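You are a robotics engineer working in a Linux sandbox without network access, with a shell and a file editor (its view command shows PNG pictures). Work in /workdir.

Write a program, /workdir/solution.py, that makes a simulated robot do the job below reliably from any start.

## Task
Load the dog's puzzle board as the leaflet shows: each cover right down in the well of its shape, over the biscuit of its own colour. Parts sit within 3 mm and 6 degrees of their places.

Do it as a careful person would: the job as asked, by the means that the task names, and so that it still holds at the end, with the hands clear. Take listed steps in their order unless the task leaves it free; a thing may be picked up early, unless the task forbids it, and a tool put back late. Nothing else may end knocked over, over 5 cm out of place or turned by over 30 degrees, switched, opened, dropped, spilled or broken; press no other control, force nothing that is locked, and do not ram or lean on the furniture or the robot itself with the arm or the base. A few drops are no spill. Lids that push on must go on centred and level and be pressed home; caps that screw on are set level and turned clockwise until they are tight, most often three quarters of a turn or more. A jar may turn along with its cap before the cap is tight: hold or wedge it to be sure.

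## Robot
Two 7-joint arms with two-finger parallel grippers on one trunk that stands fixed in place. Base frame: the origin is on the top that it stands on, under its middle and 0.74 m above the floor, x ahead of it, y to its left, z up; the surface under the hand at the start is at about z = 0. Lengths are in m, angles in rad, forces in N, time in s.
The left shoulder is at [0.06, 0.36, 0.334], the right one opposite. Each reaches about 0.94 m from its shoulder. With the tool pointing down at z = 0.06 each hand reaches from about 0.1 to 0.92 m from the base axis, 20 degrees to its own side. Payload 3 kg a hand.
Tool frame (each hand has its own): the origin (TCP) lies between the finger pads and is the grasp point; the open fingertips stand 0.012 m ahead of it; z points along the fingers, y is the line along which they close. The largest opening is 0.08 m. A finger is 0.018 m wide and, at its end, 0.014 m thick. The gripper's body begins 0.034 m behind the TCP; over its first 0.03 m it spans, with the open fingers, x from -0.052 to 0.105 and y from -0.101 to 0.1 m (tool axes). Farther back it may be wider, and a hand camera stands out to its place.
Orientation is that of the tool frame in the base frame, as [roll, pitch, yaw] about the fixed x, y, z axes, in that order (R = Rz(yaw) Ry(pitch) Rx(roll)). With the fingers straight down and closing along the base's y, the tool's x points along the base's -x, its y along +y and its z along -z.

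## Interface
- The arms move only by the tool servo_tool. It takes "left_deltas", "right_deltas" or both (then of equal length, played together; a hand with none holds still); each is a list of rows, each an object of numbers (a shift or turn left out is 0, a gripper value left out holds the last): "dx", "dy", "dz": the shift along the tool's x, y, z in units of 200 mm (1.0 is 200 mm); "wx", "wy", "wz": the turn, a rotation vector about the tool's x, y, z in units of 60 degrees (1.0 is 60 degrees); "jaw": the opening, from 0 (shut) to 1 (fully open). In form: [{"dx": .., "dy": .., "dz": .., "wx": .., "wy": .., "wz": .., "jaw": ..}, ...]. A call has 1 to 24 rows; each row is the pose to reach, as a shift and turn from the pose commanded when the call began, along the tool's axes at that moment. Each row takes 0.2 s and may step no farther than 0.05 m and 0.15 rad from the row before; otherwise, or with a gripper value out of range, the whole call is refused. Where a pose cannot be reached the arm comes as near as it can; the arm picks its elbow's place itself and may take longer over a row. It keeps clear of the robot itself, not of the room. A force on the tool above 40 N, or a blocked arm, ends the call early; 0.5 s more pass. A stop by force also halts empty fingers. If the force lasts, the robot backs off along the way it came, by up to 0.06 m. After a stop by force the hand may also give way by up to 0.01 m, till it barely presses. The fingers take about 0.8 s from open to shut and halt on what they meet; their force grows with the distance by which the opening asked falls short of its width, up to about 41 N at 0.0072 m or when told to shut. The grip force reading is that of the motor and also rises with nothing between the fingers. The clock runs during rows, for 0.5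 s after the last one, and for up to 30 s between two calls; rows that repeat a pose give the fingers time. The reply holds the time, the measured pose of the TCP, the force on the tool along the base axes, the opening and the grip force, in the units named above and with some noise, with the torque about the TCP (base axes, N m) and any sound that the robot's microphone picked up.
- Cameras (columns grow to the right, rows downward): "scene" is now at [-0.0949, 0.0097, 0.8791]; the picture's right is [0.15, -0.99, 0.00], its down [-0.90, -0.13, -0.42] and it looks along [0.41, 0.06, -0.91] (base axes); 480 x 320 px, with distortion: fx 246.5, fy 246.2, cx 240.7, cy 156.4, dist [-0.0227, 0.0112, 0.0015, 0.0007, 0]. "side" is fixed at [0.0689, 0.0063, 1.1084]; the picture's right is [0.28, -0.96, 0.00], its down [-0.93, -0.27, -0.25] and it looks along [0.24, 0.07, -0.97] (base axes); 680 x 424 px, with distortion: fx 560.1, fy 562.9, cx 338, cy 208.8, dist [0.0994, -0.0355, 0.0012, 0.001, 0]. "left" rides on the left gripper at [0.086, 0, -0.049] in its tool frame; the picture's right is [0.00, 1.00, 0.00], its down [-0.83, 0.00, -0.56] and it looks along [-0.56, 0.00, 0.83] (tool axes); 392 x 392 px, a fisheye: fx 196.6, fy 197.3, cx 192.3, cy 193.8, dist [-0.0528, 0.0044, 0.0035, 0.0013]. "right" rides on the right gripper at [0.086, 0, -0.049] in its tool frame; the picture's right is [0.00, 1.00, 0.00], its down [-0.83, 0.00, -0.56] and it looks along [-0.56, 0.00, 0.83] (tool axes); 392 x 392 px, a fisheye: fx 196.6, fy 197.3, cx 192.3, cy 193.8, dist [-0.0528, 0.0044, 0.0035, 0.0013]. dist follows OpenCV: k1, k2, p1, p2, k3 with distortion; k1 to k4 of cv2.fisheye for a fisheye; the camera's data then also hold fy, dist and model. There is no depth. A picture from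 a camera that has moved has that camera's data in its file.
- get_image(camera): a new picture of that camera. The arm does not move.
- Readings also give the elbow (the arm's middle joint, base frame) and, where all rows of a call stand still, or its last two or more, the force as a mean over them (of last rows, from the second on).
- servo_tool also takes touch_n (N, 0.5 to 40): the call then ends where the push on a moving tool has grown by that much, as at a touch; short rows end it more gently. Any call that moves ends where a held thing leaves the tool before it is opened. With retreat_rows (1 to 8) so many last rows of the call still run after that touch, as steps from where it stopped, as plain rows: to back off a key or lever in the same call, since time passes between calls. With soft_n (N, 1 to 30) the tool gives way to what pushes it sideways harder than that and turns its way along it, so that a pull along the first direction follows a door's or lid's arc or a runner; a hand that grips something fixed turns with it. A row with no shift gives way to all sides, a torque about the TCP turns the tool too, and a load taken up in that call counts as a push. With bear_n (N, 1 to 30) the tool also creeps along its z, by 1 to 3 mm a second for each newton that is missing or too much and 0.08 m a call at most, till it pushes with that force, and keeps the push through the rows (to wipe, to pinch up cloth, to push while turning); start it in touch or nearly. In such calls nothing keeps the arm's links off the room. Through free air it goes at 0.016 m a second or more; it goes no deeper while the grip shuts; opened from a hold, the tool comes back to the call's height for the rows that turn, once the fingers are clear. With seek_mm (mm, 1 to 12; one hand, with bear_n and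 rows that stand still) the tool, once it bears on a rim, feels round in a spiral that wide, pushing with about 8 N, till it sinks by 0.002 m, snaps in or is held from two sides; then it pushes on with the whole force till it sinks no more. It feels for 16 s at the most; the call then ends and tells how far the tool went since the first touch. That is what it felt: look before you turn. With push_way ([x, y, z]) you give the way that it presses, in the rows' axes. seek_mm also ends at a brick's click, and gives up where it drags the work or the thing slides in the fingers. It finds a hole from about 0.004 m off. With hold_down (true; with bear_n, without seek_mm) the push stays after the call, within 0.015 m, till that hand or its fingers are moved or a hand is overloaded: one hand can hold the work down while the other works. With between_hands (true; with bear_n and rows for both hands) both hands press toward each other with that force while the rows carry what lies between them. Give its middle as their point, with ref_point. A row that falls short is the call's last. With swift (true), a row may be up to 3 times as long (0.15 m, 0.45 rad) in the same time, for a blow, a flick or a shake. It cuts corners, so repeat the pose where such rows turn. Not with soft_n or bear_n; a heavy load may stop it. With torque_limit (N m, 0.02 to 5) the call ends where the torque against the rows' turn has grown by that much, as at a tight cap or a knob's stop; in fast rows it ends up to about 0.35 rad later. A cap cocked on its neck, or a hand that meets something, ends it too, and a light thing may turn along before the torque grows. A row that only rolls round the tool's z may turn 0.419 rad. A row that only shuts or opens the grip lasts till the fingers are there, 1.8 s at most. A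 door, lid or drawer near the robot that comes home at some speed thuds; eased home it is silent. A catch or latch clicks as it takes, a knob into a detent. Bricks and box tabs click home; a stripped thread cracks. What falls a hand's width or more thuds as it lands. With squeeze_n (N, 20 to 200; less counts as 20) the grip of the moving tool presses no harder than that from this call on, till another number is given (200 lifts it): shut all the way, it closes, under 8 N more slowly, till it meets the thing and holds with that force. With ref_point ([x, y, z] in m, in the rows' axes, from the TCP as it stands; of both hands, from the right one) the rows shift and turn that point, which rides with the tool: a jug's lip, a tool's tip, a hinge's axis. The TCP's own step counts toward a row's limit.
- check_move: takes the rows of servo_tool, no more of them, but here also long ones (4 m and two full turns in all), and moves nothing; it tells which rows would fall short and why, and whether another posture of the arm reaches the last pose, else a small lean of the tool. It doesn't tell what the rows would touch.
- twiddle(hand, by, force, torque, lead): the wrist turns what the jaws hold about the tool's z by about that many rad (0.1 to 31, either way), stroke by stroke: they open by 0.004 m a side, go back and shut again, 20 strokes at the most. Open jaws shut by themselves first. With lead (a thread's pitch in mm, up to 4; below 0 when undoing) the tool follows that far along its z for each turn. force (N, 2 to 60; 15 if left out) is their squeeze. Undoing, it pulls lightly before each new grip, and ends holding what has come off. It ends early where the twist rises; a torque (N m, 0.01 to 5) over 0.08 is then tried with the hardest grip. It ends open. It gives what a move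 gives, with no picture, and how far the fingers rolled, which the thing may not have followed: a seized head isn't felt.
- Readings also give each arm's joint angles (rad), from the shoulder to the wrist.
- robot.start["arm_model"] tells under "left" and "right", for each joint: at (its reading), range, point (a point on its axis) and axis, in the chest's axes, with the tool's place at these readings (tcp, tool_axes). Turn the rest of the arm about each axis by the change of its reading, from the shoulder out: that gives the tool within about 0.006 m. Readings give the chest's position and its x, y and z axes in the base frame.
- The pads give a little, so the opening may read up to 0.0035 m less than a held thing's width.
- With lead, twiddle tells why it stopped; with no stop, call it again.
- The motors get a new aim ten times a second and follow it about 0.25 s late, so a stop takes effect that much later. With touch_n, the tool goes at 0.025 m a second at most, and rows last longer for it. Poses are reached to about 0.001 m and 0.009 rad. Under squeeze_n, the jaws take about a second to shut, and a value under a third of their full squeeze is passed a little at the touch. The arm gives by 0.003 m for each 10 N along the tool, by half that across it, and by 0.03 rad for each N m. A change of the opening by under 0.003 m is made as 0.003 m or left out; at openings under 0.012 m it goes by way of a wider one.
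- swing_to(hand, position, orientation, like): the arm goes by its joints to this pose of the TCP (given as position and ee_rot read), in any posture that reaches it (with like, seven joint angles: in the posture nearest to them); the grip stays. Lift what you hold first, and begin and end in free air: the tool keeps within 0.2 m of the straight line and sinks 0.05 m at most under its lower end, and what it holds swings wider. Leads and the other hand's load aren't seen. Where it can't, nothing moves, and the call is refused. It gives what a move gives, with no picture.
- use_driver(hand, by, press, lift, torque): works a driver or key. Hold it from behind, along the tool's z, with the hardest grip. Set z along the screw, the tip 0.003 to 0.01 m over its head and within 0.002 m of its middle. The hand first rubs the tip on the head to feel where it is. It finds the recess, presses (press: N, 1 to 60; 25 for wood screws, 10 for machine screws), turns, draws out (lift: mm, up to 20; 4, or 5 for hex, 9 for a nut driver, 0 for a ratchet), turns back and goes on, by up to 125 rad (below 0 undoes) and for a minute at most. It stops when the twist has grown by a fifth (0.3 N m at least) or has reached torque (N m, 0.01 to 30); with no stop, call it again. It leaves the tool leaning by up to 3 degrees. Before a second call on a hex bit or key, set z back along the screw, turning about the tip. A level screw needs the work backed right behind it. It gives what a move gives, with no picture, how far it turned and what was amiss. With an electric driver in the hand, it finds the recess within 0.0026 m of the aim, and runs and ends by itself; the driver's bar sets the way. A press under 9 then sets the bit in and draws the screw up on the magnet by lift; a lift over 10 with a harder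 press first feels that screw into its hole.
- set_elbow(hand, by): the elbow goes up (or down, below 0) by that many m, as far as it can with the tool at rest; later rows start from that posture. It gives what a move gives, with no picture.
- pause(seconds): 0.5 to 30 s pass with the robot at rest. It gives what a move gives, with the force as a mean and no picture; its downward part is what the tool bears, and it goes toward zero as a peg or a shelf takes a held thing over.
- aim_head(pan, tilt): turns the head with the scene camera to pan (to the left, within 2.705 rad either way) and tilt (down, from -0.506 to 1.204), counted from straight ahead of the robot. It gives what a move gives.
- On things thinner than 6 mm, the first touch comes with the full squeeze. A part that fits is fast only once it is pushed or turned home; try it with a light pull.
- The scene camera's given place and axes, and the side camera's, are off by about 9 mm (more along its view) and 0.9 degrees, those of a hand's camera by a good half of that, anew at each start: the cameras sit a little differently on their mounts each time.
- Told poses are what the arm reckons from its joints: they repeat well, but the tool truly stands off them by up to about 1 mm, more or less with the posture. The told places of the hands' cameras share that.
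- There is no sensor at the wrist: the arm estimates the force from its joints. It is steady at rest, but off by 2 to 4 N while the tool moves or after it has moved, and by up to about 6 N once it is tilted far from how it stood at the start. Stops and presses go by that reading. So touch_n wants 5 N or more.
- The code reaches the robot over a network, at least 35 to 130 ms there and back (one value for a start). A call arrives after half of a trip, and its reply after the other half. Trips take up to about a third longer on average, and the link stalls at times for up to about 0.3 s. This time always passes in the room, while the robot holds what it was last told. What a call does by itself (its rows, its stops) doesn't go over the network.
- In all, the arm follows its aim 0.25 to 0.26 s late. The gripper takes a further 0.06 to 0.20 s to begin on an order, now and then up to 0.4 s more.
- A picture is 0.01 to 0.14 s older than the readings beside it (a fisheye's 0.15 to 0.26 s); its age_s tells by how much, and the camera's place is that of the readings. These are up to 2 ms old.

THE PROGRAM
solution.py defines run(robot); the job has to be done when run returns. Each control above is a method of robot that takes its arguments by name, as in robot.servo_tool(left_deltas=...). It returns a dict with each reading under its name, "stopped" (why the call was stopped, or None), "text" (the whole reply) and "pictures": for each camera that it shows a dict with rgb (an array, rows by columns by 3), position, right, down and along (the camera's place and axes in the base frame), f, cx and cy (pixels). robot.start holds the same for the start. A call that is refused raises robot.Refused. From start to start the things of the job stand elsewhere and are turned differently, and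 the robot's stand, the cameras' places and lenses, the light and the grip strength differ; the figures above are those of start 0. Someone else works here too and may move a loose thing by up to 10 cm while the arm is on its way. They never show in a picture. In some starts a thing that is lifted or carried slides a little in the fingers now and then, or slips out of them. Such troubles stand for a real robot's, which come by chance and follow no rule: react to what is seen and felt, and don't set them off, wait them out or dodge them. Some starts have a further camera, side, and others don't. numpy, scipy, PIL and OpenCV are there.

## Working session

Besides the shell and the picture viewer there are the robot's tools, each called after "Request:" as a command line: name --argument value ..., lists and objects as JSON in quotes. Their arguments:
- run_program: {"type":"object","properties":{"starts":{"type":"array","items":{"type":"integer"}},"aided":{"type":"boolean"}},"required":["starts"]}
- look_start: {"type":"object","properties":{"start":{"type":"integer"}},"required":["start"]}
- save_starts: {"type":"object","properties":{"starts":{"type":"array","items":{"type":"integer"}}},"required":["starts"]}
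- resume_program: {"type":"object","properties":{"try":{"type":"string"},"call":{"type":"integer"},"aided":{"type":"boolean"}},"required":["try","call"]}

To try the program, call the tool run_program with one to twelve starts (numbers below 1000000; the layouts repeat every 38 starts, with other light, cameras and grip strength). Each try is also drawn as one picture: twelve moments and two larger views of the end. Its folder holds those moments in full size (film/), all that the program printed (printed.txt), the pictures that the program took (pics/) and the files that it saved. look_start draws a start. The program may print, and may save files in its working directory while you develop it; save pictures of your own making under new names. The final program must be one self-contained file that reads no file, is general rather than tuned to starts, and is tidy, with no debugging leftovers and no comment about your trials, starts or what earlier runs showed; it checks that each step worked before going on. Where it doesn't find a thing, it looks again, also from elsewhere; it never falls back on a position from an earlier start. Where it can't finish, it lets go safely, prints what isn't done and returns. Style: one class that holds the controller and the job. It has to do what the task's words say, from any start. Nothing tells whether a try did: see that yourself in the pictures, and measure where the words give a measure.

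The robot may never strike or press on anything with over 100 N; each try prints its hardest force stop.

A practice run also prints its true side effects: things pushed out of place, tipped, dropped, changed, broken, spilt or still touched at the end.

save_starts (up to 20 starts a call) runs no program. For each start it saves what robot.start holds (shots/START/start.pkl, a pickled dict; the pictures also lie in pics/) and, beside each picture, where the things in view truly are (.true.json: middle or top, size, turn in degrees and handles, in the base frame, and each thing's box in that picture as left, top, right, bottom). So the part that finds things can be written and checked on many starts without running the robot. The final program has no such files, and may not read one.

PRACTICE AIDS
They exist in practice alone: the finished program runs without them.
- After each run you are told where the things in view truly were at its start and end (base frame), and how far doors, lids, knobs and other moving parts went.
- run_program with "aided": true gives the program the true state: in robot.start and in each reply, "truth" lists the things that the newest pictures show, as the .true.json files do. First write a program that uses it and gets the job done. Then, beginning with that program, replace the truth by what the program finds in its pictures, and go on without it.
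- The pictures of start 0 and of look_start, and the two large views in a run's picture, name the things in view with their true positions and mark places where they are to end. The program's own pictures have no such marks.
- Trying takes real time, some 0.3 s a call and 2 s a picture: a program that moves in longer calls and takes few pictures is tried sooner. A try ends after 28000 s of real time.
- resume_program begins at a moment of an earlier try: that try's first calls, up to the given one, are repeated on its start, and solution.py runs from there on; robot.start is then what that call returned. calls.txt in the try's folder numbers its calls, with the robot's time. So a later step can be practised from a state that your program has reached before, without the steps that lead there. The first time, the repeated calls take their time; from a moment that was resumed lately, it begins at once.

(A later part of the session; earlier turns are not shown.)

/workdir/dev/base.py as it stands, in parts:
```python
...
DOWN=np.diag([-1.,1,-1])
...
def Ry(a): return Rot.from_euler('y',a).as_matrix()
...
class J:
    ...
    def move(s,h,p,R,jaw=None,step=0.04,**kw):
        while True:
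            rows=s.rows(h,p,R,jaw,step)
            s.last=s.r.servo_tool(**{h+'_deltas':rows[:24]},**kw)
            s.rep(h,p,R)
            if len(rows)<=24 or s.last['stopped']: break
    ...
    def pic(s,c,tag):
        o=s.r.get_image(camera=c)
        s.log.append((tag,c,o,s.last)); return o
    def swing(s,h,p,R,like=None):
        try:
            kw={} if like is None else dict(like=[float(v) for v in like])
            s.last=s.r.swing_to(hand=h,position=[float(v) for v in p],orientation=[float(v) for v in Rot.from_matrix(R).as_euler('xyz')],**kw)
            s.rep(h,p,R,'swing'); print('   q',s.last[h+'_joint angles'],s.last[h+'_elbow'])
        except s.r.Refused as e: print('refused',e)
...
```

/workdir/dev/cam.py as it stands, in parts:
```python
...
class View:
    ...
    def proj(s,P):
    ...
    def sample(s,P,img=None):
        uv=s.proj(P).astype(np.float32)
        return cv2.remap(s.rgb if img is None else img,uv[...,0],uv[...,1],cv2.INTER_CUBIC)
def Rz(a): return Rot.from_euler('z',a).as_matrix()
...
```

View /workdir/v/a.png

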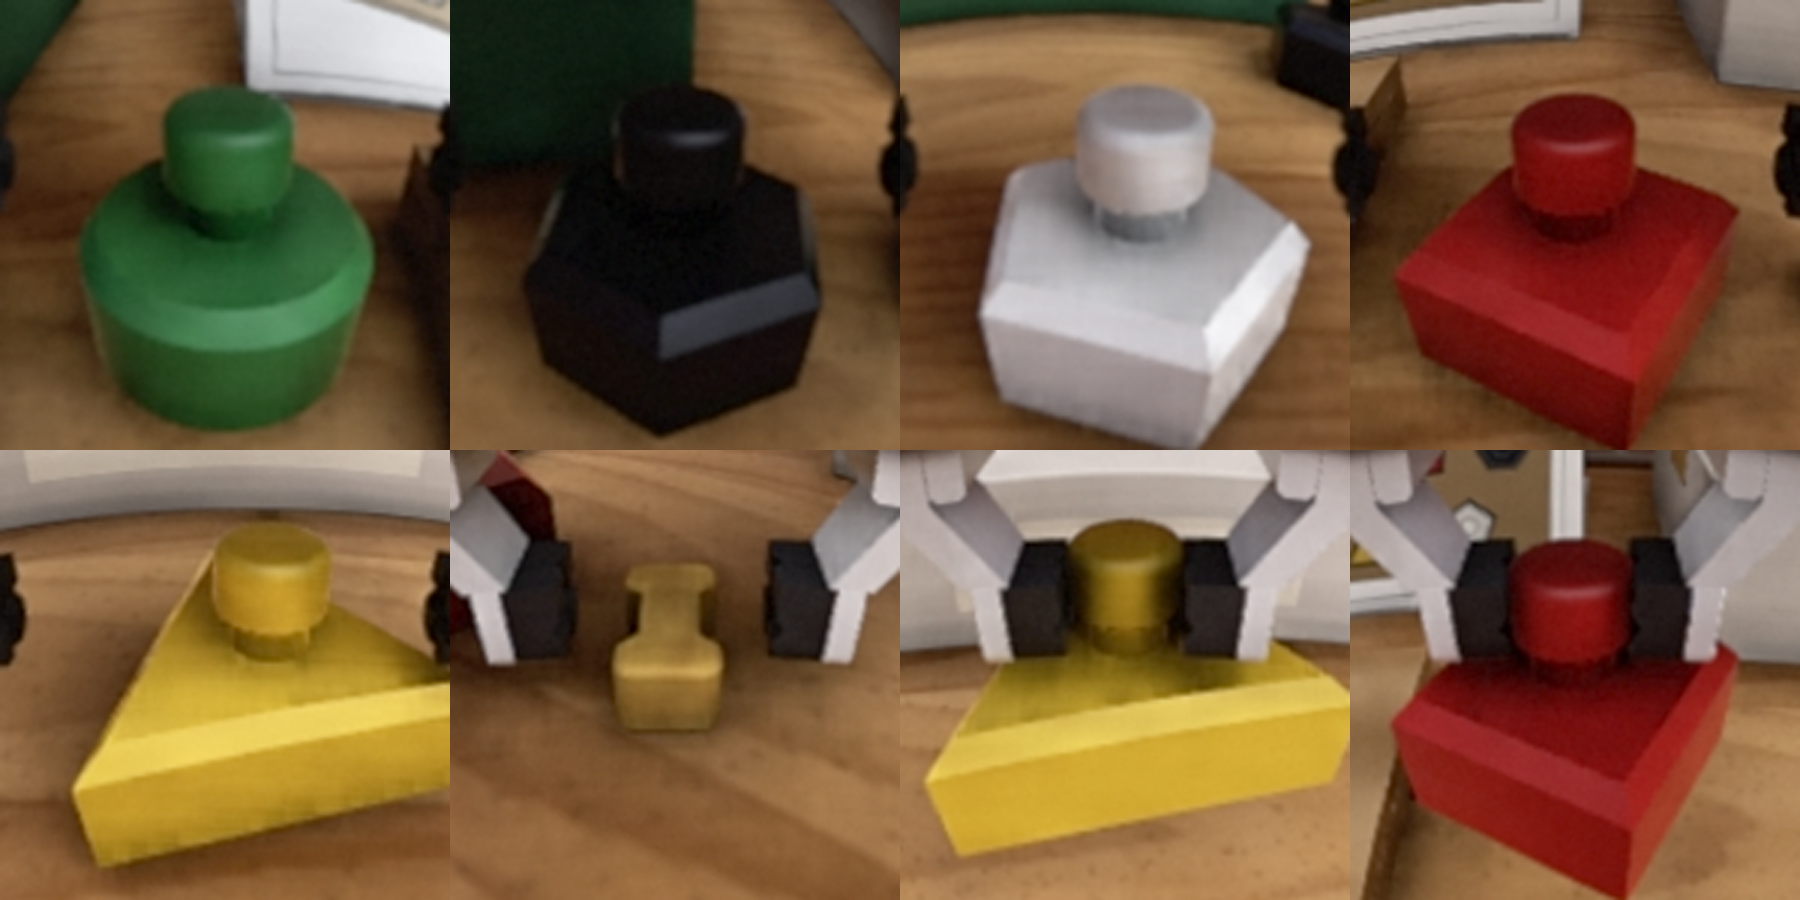

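```bash
cd /workdir; cat > dev/truth.py <<'E'
import json,glob,numpy as np
COV={'round cover':'green','square cover':'red','six-sided cover':'black','three-sided cover':'yellow','five-sided cover':'white'}
ORDER=['green','red','black','yellow','white']
def label(things,T=None):
    """truth list -> dict with axis-centred positions"""
    T={} if T is None else T
    bones=[t for t in things if t['name']=='bone biscuit']
    for i,t in enumerate(things):
        n=t['name']; c=np.array(t['centre'],float); a=np.radians(t['yaw'])
        if n=='bone biscuit':
            if len(bones)==5: col=ORDER[[id(b) for b in bones].index(id(t))]
            elif i+1<len(things) and things[i+1]['name'] in COV and (i==0 or things[i-1]['name']!='bone biscuit'): col=COV[things[i+1]['name']]
            else: continue
            T.setdefault((col,'biscuit'),np.r_[c[:2],t['foot_top_z'][0],a])
        elif n in COV:
            col=COV[n]
            off={'yellow':0.0125,'white':0.0032}.get(col,0)
            c[:2]-=off*np.array([-np.sin(a),np.cos(a)])
            T[(col,'cover')]=np.r_[c[:2],t['foot_top_z'][0],a]
        else: T[{'puzzle board':'board','leaflet':'leaflet','dog toys carton':'toys','dog leads carton':'leads'}[n]]=np.r_[c[:2],0,a]
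    return T
def layout(s):
    T={}
    Ls=[json.load(open(f))['things'] for f in glob.glob(f'/workdir/shots/{s}/pics/*.true.json')]
    for L in sorted(Ls,key=lambda L:-len(L)): label(L,T)
    return T
E
cat > dev/col.py <<'E'
import sys; sys.path.insert(0,'dev')
from cam import *
from truth import *
import pickle
# triangle convention check
L=pickle.load(open('runs/008_start21/log.pkl','rb')); fx=pickle.load(open('dev/fix21.pkl','rb'))
out=[]
T=layout(21)
for i,k in [(20,'yellow'),(10,'white'),(7,'black')]:
    v=View(L[i][2]['pictures'][L[i][1]],fx[L[i][1]]); t=T[(k,'cover')]
    X,Y=np.meshgrid(np.arange(-.07,.07,.0004),np.arange(.07,-.07,-.0004))
    im=v.sample(np.stack([X,Y,0*X+.024],-1)@Rz(t[3]).T+[t[0],t[1],0])[...,::-1].copy()
    cv2.drawMarker(im,(175,175),(255,255,0)); out.append(im)
cv2.imwrite('v/b.png',np.hstack(out))
rows=[]
for s in range(38):
    d=pickle.load(open(f'shots/{s}/start.pkl','rb')); T=layout(s)
    if len(T)<14: print(s,len(T))
    for c,p in d['pictures'].items():
        v=View(p)
        boxes={t['name']+str(t['centre']):t for t in json.load(open(f'shots/{s}/pics/000_{c}.true.json'))['things']}
        X,Y=np.meshgrid(np.arange(.1,.5,.01),np.arange(-.5,.5,.01)); px=v.sample(np.stack([X,Y,0*X],-1)).reshape(-1,3).astype(float)
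        px=px[(px[:,0]>1.6*px[:,2])&(px[:,0]>40)&(px[:,1]>px[:,2]*1.2)]
        if len(px)<50: continue
        w=np.median(px,0); rows.append((s,c,'wood',*w,*w))
        if c not in('side',): continue
        for k,t in T.items():
            if not isinstance(k,tuple): continue
            u=np.round(v.proj(np.r_[t[:2],0.015 if k[1]=='biscuit' else .03])).astype(int)
            if not(15<u[0]<v.rgb.shape[1]-15 and 15<u[1]<v.rgb.shape[0]-15): continue
            rows.append((s,c,k,*v.rgb[u[1],u[0]],*w))
W=np.array([r[3:6] for r in rows if r[2]=='wood'])
for c in ['scene','side','left','right']:
    W=np.array([r[3:6] for r in rows if r[2]=='wood' and r[1]==c]); F=np.c_[np.log(W[:,0]/W[:,1]),np.log(W[:,1]/W[:,2]),W[:,1]]
    print(c,np.percentile(F,[0,10,50,90,100],axis=0).round(2).T.tolist())
E
python3 dev/col.py
```

```text
2 13
10 13
30 13
scene [[0.3, 0.35, 0.39, 0.43, 0.47], [0.48, 0.52, 0.57, 0.64, 0.72], [60.0, 75.4, 88.5, 105.3, 133.0]]
side [[0.23, 0.28, 0.34, 0.4, 0.43], [0.36, 0.43, 0.48, 0.58, 0.62], [84.0, 89.7, 108.5, 133.6, 146.0]]
left [[0.27, 0.3, 0.33, 0.38, 0.41], [0.35, 0.39, 0.44, 0.5, 0.6], [71.0, 80.4, 104.25, 132.3, 145.0]]
right [[0.21, 0.24, 0.28, 0.35, 0.4], [0.33, 0.35, 0.41, 0.48, 0.53], [72.0, 98.7, 128.5, 151.3, 169.0]]
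```

View /workdir/v/b.png

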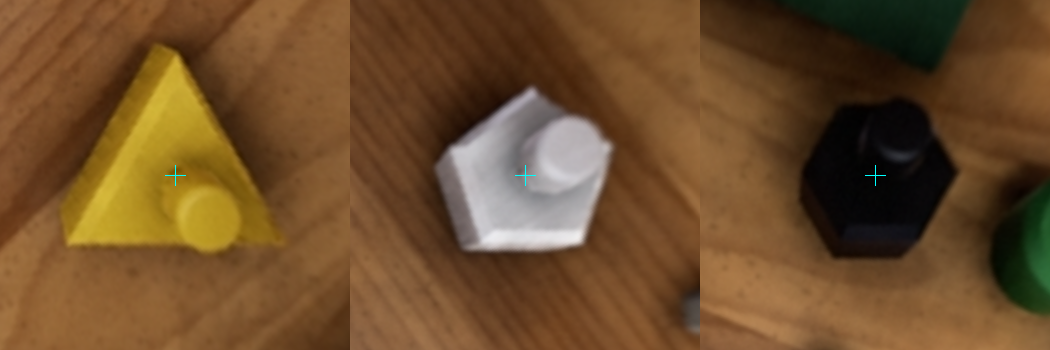

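```bash
cd /workdir; cp dev/base.py solution.py; cat >> solution.py <<'E'
import re
def run(robot):
    j=J(robot)
    park=[0,-0.35,0,1.75,0,1.74,0]
    j.move('right',[0.45,-0.36,0.35],DOWN)
    j.move('left',[0.45,0.36,0.35],DOWN)
    j.swing('right',[0.48,-0.36,0.6],DOWN,park)
    j.swing('left',[0.48,0.36,0.6],DOWN,park)
    j.last=robot.pause(seconds=0.5); j.pic('scene','park'); j.pic('left','park'); j.pic('right','park')
    j.swing('left',[0.35,0.0,0.15],DOWN,[0.7,0,0,2.5,0,0.7,0.7])
    out=[]
    def probe(h,a,b,R):
        rows=j.rows(h,a,R,step=10)[-1:]+j.rows(h,b,R,step=10)[-1:]
        t=robot.check_move(**{h+'_deltas':rows})['text']
        out.append((h,a,b,R,t)); print(np.round(a,2),np.round(b,2),t.replace('(1 is at the shoulder)','')[25:150])
    for yaw,lean in [(0,0),(45,0),(90,0),(135,0),(-45,0),(-90,0),(0,25),(0,45),(-40,25),(40,25)]:
        R=Rz(np.radians(yaw))@Ry(np.radians(lean))@DOWN
        probe('left',[0.33,-0.02,0.02],[0.0,-0.02,0.02],R)
        probe('left',[0.33,-0.1,0.02],[0.0,-0.1,0.02],R)
        probe('left',[0.33,-0.02,0.12],[0.0,-0.02,0.12],R)
        probe('left',[0.36,-0.3,0.02],[0.06,-0.36,0.02],R)
        probe('left',[0.26,-0.1,0.02],[0.06,-0.36,0.02],R)
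    R=Rz(np.radians(-130))@Ry(-0.6)@DOWN
    j.move('left',[0.25,0.1,0.15],DOWN)
    j.move('left',[0.2,0.0,0.15],Rz(np.radians(-110))@DOWN); j.last=robot.pause(seconds=0.5); j.pic('left','mast'); j.pic('scene','arm');j.pic('right','arm')
    pickle.dump((j.log,out),open('log.pkl','wb'))
E
```

```text
(no output)
```

Request:
run_program --starts '[21]' --aided true

```text
start 21: the program ran to its end; ended at 21 s after 65 calls; force stops 0; side effects: none; picture: runs/009_start21/film.png
truly, at the start (base frame, m): puzzle board middle [0.435, 0.05, 0.013], turned -90.0 degrees; bone biscuit middle [0.343, -0.168, 0.008], turned -46.0 degrees; round cover middle [0.503, 0.26, 0.028], turned -10.0 degrees; bone biscuit middle [0.362, 0.259, 0.008], turned -39.0 degrees; square cover middle [0.437, -0.176, 0.028], turned -29.0 degrees; bone biscuit middle [0.252, -0.221, 0.008], turned 173.0 degrees; six-sided cover middle [0.493, 0.347, 0.028], turned -67.0 degrees; bone biscuit middle [0.437, -0.248, 0.008], turned 33.0 degrees; three-sided cover middle [0.427, -0.397, 0.028], turned 46.0 degrees; bone biscuit middle [0.402, 0.334, 0.008], turned 152.0 degrees; five-sided cover middle [0.355, 0.438, 0.028], turned -36.0 degrees; leaflet middle [0.706, 0.036, 0.133], turned -91.0 degrees; dog leads carton middle [0.67, -0.39, 0.045], turned -88.0 degrees; dog toys carton middle [0.665, 0.5, 0.045], turned -93.0 degrees
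truly, at the end (base frame, m): puzzle board middle [0.435, 0.05, 0.013], turned -90.0 degrees; bone biscuit middle [0.343, -0.168, 0.008], turned -46.0 degrees; round cover middle [0.503, 0.26, 0.028], turned -10.0 degrees; bone biscuit middle [0.362, 0.259, 0.008], turned -39.0 degrees; square cover middle [0.437, -0.176, 0.028], turned -29.0 degrees; bone biscuit middle [0.252, -0.221, 0.008], turned 173.0 degrees; six-sided cover middle [0.493, 0.347, 0.028], turned -67.0 degrees; bone biscuit middle [0.437, -0.248, 0.008], turned 33.0 degrees; three-sided cover middle [0.427, -0.397, 0.028], turned 46.0 degrees; bone biscuit middle [0.402, 0.334, 0.008], turned 152.0 degrees; five-sided cover middle [0.355, 0.438, 0.028], turned -36.0 degrees
ow 2 (row 2: the arm would meet the robot's body; short by 0.056 m and 0.0 rad; no clear posture reaches the last pose fr
[ 0.33 -0.1   0.02] [ 0.   -0.1   0.02] t: row 2 (row 2: the arm would meet the robot's body; short by 0.035 m and 0.0 rad; no clear posture reaches the last pose fr
[ 0.33 -0.02  0.12] [ 0.   -0.02  0.12] t: row 2 (row 2: the arm would meet the robot's body; short by 0.024 m and 0.0 rad; no clear posture reaches the last pose fr
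[ 0.36 -0.3   0.02] [ 0.06 -0.36  0.02] t: row 1, 2 (row 1: the arm is stretched; short by 0.008 m and 0.017 rad; no clear posture reaches the last pose from here)
[ 0.26 -0.1   0.02] [ 0.06 -0.36  0.02] t: row 2 (row 2: the arm would meet the robot's body; short by 0.145 m and 0.0 rad; no clear posture reaches the last pose fr
[ 0.33 -0.02  0.02] [ 0.   -0.02  0.02] t: row 2 (row 2: the arm would meet the robot's body; short by 0.071 m and 0.0 rad; no clear posture reaches the last pose fr
[ 0.33 -0.1   0.02] [ 0.   -0.1   0.02] 
[ 0.33 -0.02  0.12] [ 0.   -0.02  0.12] t: row 2 (row 2: the arm would meet the robot's body; short by 0.049 m and 0.0 rad; no clear posture reaches the last pose fr
[ 0.36 -0.3   0.02] [ 0.06 -0.36  0.02] t: row 1, 2 (row 1: the arm is stretched; short by 0.008 m and 0.017 rad; no clear posture reaches the last pose from here)
[ 0.26 -0.1   0.02] [ 0.06 -0.36  0.02] t: row 2 (row 2: the arm would meet the robot's body; short by 0.206 m and 0.0 rad; no clear posture reaches the last pose fr
[ 0.33 -0.02  0.02] [ 0.   -0.02  0.02] t: row 2 (row 2: the arm would meet the robot's body; short by 0.091 m and 0.0 rad; no clear posture reaches the last pose fr
[ 0.33 -0.1   0.02] [ 0.   -0.1   0.02] t: row 2 (row 2: the arm would meet the robot's body; short by 0.094 m and 0.0 rad; no clear posture reaches the last pose fr
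[ 0.33 -0.02  0.12] [ 0.   -0.02  0.12] t: row 2 (row 2: the arm would meet the robot's body; short by 0.056 m and 0.0 rad; no clear posture reaches the last pose fr
[ 0.36 -0.3   0.02] [ 0.06 -0.36  0.02] t: row 2 (row 2: the arm would meet the robot's body; short by 0.167 m and 0.0 rad; no clear posture reaches the last pose fr
[ 0.26 -0.1   0.02] [ 0.06 -0.36  0.02] t: row 2 (row 2: the arm would meet the robot's body; short by 0.176 m and 0.0 rad; no clear posture reaches the last pose fr
 left [0.25 0.1  0.15] err [-0.2  0.7 -0.5] [-4.  2. -1.] None [1.5, -0.2, -1.0] 0.0802 16.3
 left [0.2  0.   0.15] err [ 0.5 -0.3  0.3] [3. 0. 0.] None [1.1, -1.1, -1.2] 0.0802 19.6
```

```bash
cd /workdir; ls; ls dev runs; cat dev/cam.py dev/truth.py dev/base.py; cat solution.py
```

```text
dev
pics
runs
shots
solution.py
start0
v
dev:
base.py
cam.py
col.py
cv.py
fix21.pkl
fixL0.npy
g.py
r1.py
r2.py
r3.py
room.py
truth.py

runs:
002_start1
004_start0
005_start0
006_start0
007_start21
008_start21
009_start21
import numpy as np, cv2
from scipy.spatial.transform import Rotation as Rot
class View:
    def __init__(s,p,fix=None):
        s.rgb=p['rgb']; s.p=p
        s.c0=np.array(p['position'],float)
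        A=np.array([p['right'],p['down'],p['along']],float).T
        u,_,vt=np.linalg.svd(A); s.R0=u@vt
        s.f=np.array([p['f'],p.get('fy',p['f'])]); s.cc=np.array([p['cx'],p['cy']]); s.k=np.array(p['dist']); s.fish=p['model']=='fisheye'
        s.set(np.zeros(6) if fix is None else fix)
    def set(s,x):
        s.c=s.c0+s.R0@x[:3]; s.R=s.R0@Rot.from_rotvec(x[3:6]).as_matrix()
    def proj(s,P):
        q=(P-s.c)@s.R
        if s.fish:
            r=np.hypot(q[...,0],q[...,1])+1e-12; t=np.arctan2(r,q[...,2]); t2=t*t; k=s.k
            d=t*(1+t2*(k[0]+t2*(k[1]+t2*(k[2]+t2*k[3]))))
            return q[...,:2]*(d/r)[...,None]*s.f+s.cc
        x=q[...,0]/q[...,2]; y=q[...,1]/q[...,2]; r2=x*x+y*y; k1,k2,p1,p2,k3=s.k
        g=1+r2*(k1+r2*(k2+r2*k3))
        return np.stack([x*g+2*p1*x*y+p2*(r2+2*x*x),y*g+p1*(r2+2*y*y)+2*p2*x*y],-1)*s.f+s.cc
    def sample(s,P,img=None):
        uv=s.proj(P).astype(np.float32)
        return cv2.remap(s.rgb if img is None else img,uv[...,0],uv[...,1],cv2.INTER_CUBIC)
def Rz(a): return Rot.from_euler('z',a).as_matrix()
def ray(v,uv):
    uv=np.asarray(uv,float); m=(uv-v.cc)/v.f
    if v.fish:
        d=np.linalg.norm(m,axis=-1); t=d.copy(); k=v.k
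        for _ in range(8):
            t2=t*t; t=d/(1+t2*(k[0]+t2*(k[1]+t2*(k[2]+t2*k[3]))))
        q=np.concatenate([m*(np.sin(t)/(d+1e-12))[...,None],np.cos(t)[...,None]],-1)
    else:
        n=cv2.undistortPoints(m.reshape(-1,1,2),np.eye(3),v.k).reshape(m.shape)
        q=np.concatenate([n,np.ones(m.shape[:-1]+(1,))],-1)
    return q@v.R.T
def onz(v,uv,z=0):
    d=ray(v,uv); return v.c+d*((z-v.c[2])/d[...,2])[...,None]
import json,glob,numpy as np
COV={'round cover':'green','square cover':'red','six-sided cover':'black','three-sided cover':'yellow','five-sided cover':'white'}
ORDER=['green','red','black','yellow','white']
def label(things,T=None):
    """truth list -> dict with axis-centred positions"""
    T={} if T is None else T
    bones=[t for t in things if t['name']=='bone biscuit']
    for i,t in enumerate(things):
        n=t['name']; c=np.array(t['centre'],float); a=np.radians(t['yaw'])
        if n=='bone biscuit':
            if len(bones)==5: col=ORDER[[id(b) for b in bones].index(id(t))]
            elif i+1<len(things) and things[i+1]['name'] in COV and (i==0 or things[i-1]['name']!='bone biscuit'): col=COV[things[i+1]['name']]
            else: continue
            T.setdefault((col,'biscuit'),np.r_[c[:2],t['foot_top_z'][0],a])
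        elif n in COV:
            col=COV[n]
            off={'yellow':0.0125,'white':0.0032}.get(col,0)
            c[:2]-=off*np.array([-np.sin(a),np.cos(a)])
            T[(col,'cover')]=np.r_[c[:2],t['foot_top_z'][0],a]
        else: T[{'puzzle board':'board','leaflet':'leaflet','dog toys carton':'toys','dog leads carton':'leads'}[n]]=np.r_[c[:2],0,a]
    return T
def layout(s):
    T={}
    Ls=[json.load(open(f))['things'] for f in glob.glob(f'/workdir/shots/{s}/pics/*.true.json')]
    for L in sorted(Ls,key=lambda L:-len(L)): label(L,T)
    return T
import numpy as np, pickle, time
from scipy.spatial.transform import Rotation as Rot
DOWN=np.diag([-1.,1,-1])
def Rz(a): return Rot.from_euler('z',a).as_matrix()
def Ry(a): return Rot.from_euler('y',a).as_matrix()
def Rx(a): return Rot.from_euler('x',a).as_matrix()
class J:
    def __init__(s,robot):
        s.r=robot; s.last=robot.start; s.log=[]
    def pose(s,h):
        return np.array(s.last[h+'_position']), Rot.from_euler('xyz',s.last[h+'_ee_rot']).as_matrix()
    def rows(s,h,p,R,jaw=None,step=0.04):
        p0,R0=s.pose(h)
        d=R0.T@(np.array(p)-p0); w=Rot.from_matrix(R0.T@R).as_rotvec()
        n=max(1,int(np.ceil(max(np.linalg.norm(d)/step,np.linalg.norm(w)/0.14))))
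        rows=[]
        for i in range(1,n+1):
            a=d*i/n/0.2; b=w*i/n/(np.pi/3)
            r=dict(dx=a[0],dy=a[1],dz=a[2],wx=b[0],wy=b[1],wz=b[2])
            if jaw is not None: r['jaw']=jaw
            rows.append({k:float(v) for k,v in r.items()})
        return rows
    def rep(s,h,p,R,tag=''):
        p1,R1=s.pose(h)
        print(tag,h,np.round(p,4),'err',np.round((p1-p)*1000,1),np.round(Rot.from_matrix(R1@R.T).as_rotvec()*1000),s.last['stopped'],s.last[h+'_contact_force'],s.last[h+'_opening'],s.last['t'])
    def move(s,h,p,R,jaw=None,step=0.04,**kw):
        while True:
            rows=s.rows(h,p,R,jaw,step)
            s.last=s.r.servo_tool(**{h+'_deltas':rows[:24]},**kw)
            s.rep(h,p,R)
            if len(rows)<=24 or s.last['stopped']: break
    def jaw(s,h,j,**kw):
        s.last=s.r.servo_tool(**{h+'_deltas':[dict(jaw=j)]},**kw); print('jaw',j,s.last[h+'_opening'],s.last[h+'_grip_force'],s.last['t'])
    def pic(s,c,tag):
        o=s.r.get_image(camera=c)
        s.log.append((tag,c,o,s.last)); return o
    def swing(s,h,p,R,like=None):
        try:
            kw={} if like is None else dict(like=[float(v) for v in like])
            s.last=s.r.swing_to(hand=h,position=[float(v) for v in p],orientation=[float(v) for v in Rot.from_matrix(R).as_euler('xyz')],**kw)
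            s.rep(h,p,R,'swing'); print('   q',s.last[h+'_joint angles'],s.last[h+'_elbow'])
        except s.r.Refused as e: print('refused',e)
    def check(s,h,p,R):
        o=s.r.check_move(**{h+'_deltas':s.rows(h,p,R,step=10)[-1:]}); print('check',h,p,{k:v for k,v in o.items() if k not in('truth','pictures')})
import numpy as np, pickle, time
from scipy.spatial.transform import Rotation as Rot
DOWN=np.diag([-1.,1,-1])
def Rz(a): return Rot.from_euler('z',a).as_matrix()
def Ry(a): return Rot.from_euler('y',a).as_matrix()
def Rx(a): return Rot.from_euler('x',a).as_matrix()
class J:
    def __init__(s,robot):
        s.r=robot; s.last=robot.start; s.log=[]
    def pose(s,h):
        return np.array(s.last[h+'_position']), Rot.from_euler('xyz',s.last[h+'_ee_rot']).as_matrix()
    def rows(s,h,p,R,jaw=None,step=0.04):
        p0,R0=s.pose(h)
        d=R0.T@(np.array(p)-p0); w=Rot.from_matrix(R0.T@R).as_rotvec()
        n=max(1,int(np.ceil(max(np.linalg.norm(d)/step,np.linalg.norm(w)/0.14))))
        rows=[]
        for i in range(1,n+1):
            a=d*i/n/0.2; b=w*i/n/(np.pi/3)
            r=dict(dx=a[0],dy=a[1],dz=a[2],wx=b[0],wy=b[1],wz=b[2])
            if jaw is not None: r['jaw']=jaw
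            rows.append({k:float(v) for k,v in r.items()})
        return rows
    def rep(s,h,p,R,tag=''):
        p1,R1=s.pose(h)
        print(tag,h,np.round(p,4),'err',np.round((p1-p)*1000,1),np.round(Rot.from_matrix(R1@R.T).as_rotvec()*1000),s.last['stopped'],s.last[h+'_contact_force'],s.last[h+'_opening'],s.last['t'])
    def move(s,h,p,R,jaw=None,step=0.04,**kw):
        while True:
            rows=s.rows(h,p,R,jaw,step)
            s.last=s.r.servo_tool(**{h+'_deltas':rows[:24]},**kw)
            s.rep(h,p,R)
            if len(rows)<=24 or s.last['stopped']: break
    def jaw(s,h,j,**kw):
        s.last=s.r.servo_tool(**{h+'_deltas':[dict(jaw=j)]},**kw); print('jaw',j,s.last[h+'_opening'],s.last[h+'_grip_force'],s.last['t'])
    def pic(s,c,tag):
        o=s.r.get_image(camera=c)
        s.log.append((tag,c,o,s.last)); return o
    def swing(s,h,p,R,like=None):
        try:
            kw={} if like is None else dict(like=[float(v) for v in like])
            s.last=s.r.swing_to(hand=h,position=[float(v) for v in p],orientation=[float(v) for v in Rot.from_matrix(R).as_euler('xyz')],**kw)
            s.rep(h,p,R,'swing'); print('   q',s.last[h+'_joint angles'],s.last[h+'_elbow'])
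        except s.r.Refused as e: print('refused',e)
    def check(s,h,p,R):
        o=s.r.check_move(**{h+'_deltas':s.rows(h,p,R,step=10)[-1:]}); print('check',h,p,{k:v for k,v in o.items() if k not in('truth','pictures')})
import re
def run(robot):
    j=J(robot)
    park=[0,-0.35,0,1.75,0,1.74,0]
    j.move('right',[0.45,-0.36,0.35],DOWN)
    j.move('left',[0.45,0.36,0.35],DOWN)
    j.swing('right',[0.48,-0.36,0.6],DOWN,park)
    j.swing('left',[0.48,0.36,0.6],DOWN,park)
    j.last=robot.pause(seconds=0.5); j.pic('scene','park'); j.pic('left','park'); j.pic('right','park')
    j.swing('left',[0.35,0.0,0.15],DOWN,[0.7,0,0,2.5,0,0.7,0.7])
    out=[]
    def probe(h,a,b,R):
        rows=j.rows(h,a,R,step=10)[-1:]+j.rows(h,b,R,step=10)[-1:]
        t=robot.check_move(**{h+'_deltas':rows})['text']
        out.append((h,a,b,R,t)); print(np.round(a,2),np.round(b,2),t.replace('(1 is at the shoulder)','')[25:150])
    for yaw,lean in [(0,0),(45,0),(90,0),(135,0),(-45,0),(-90,0),(0,25),(0,45),(-40,25),(40,25)]:
        R=Rz(np.radians(yaw))@Ry(np.radians(lean))@DOWN
        probe('left',[0.33,-0.02,0.02],[0.0,-0.02,0.02],R)
        probe('left',[0.33,-0.1,0.02],[0.0,-0.1,0.02],R)
        probe('left',[0.33,-0.02,0.12],[0.0,-0.02,0.12],R)
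        probe('left',[0.36,-0.3,0.02],[0.06,-0.36,0.02],R)
        probe('left',[0.26,-0.1,0.02],[0.06,-0.36,0.02],R)
    R=Rz(np.radians(-130))@Ry(-0.6)@DOWN
    j.move('left',[0.25,0.1,0.15],DOWN)
    j.move('left',[0.2,0.0,0.15],Rz(np.radians(-110))@DOWN); j.last=robot.pause(seconds=0.5); j.pic('left','mast'); j.pic('scene','arm');j.pic('right','arm')
    pickle.dump((j.log,out),open('log.pkl','wb'))
```

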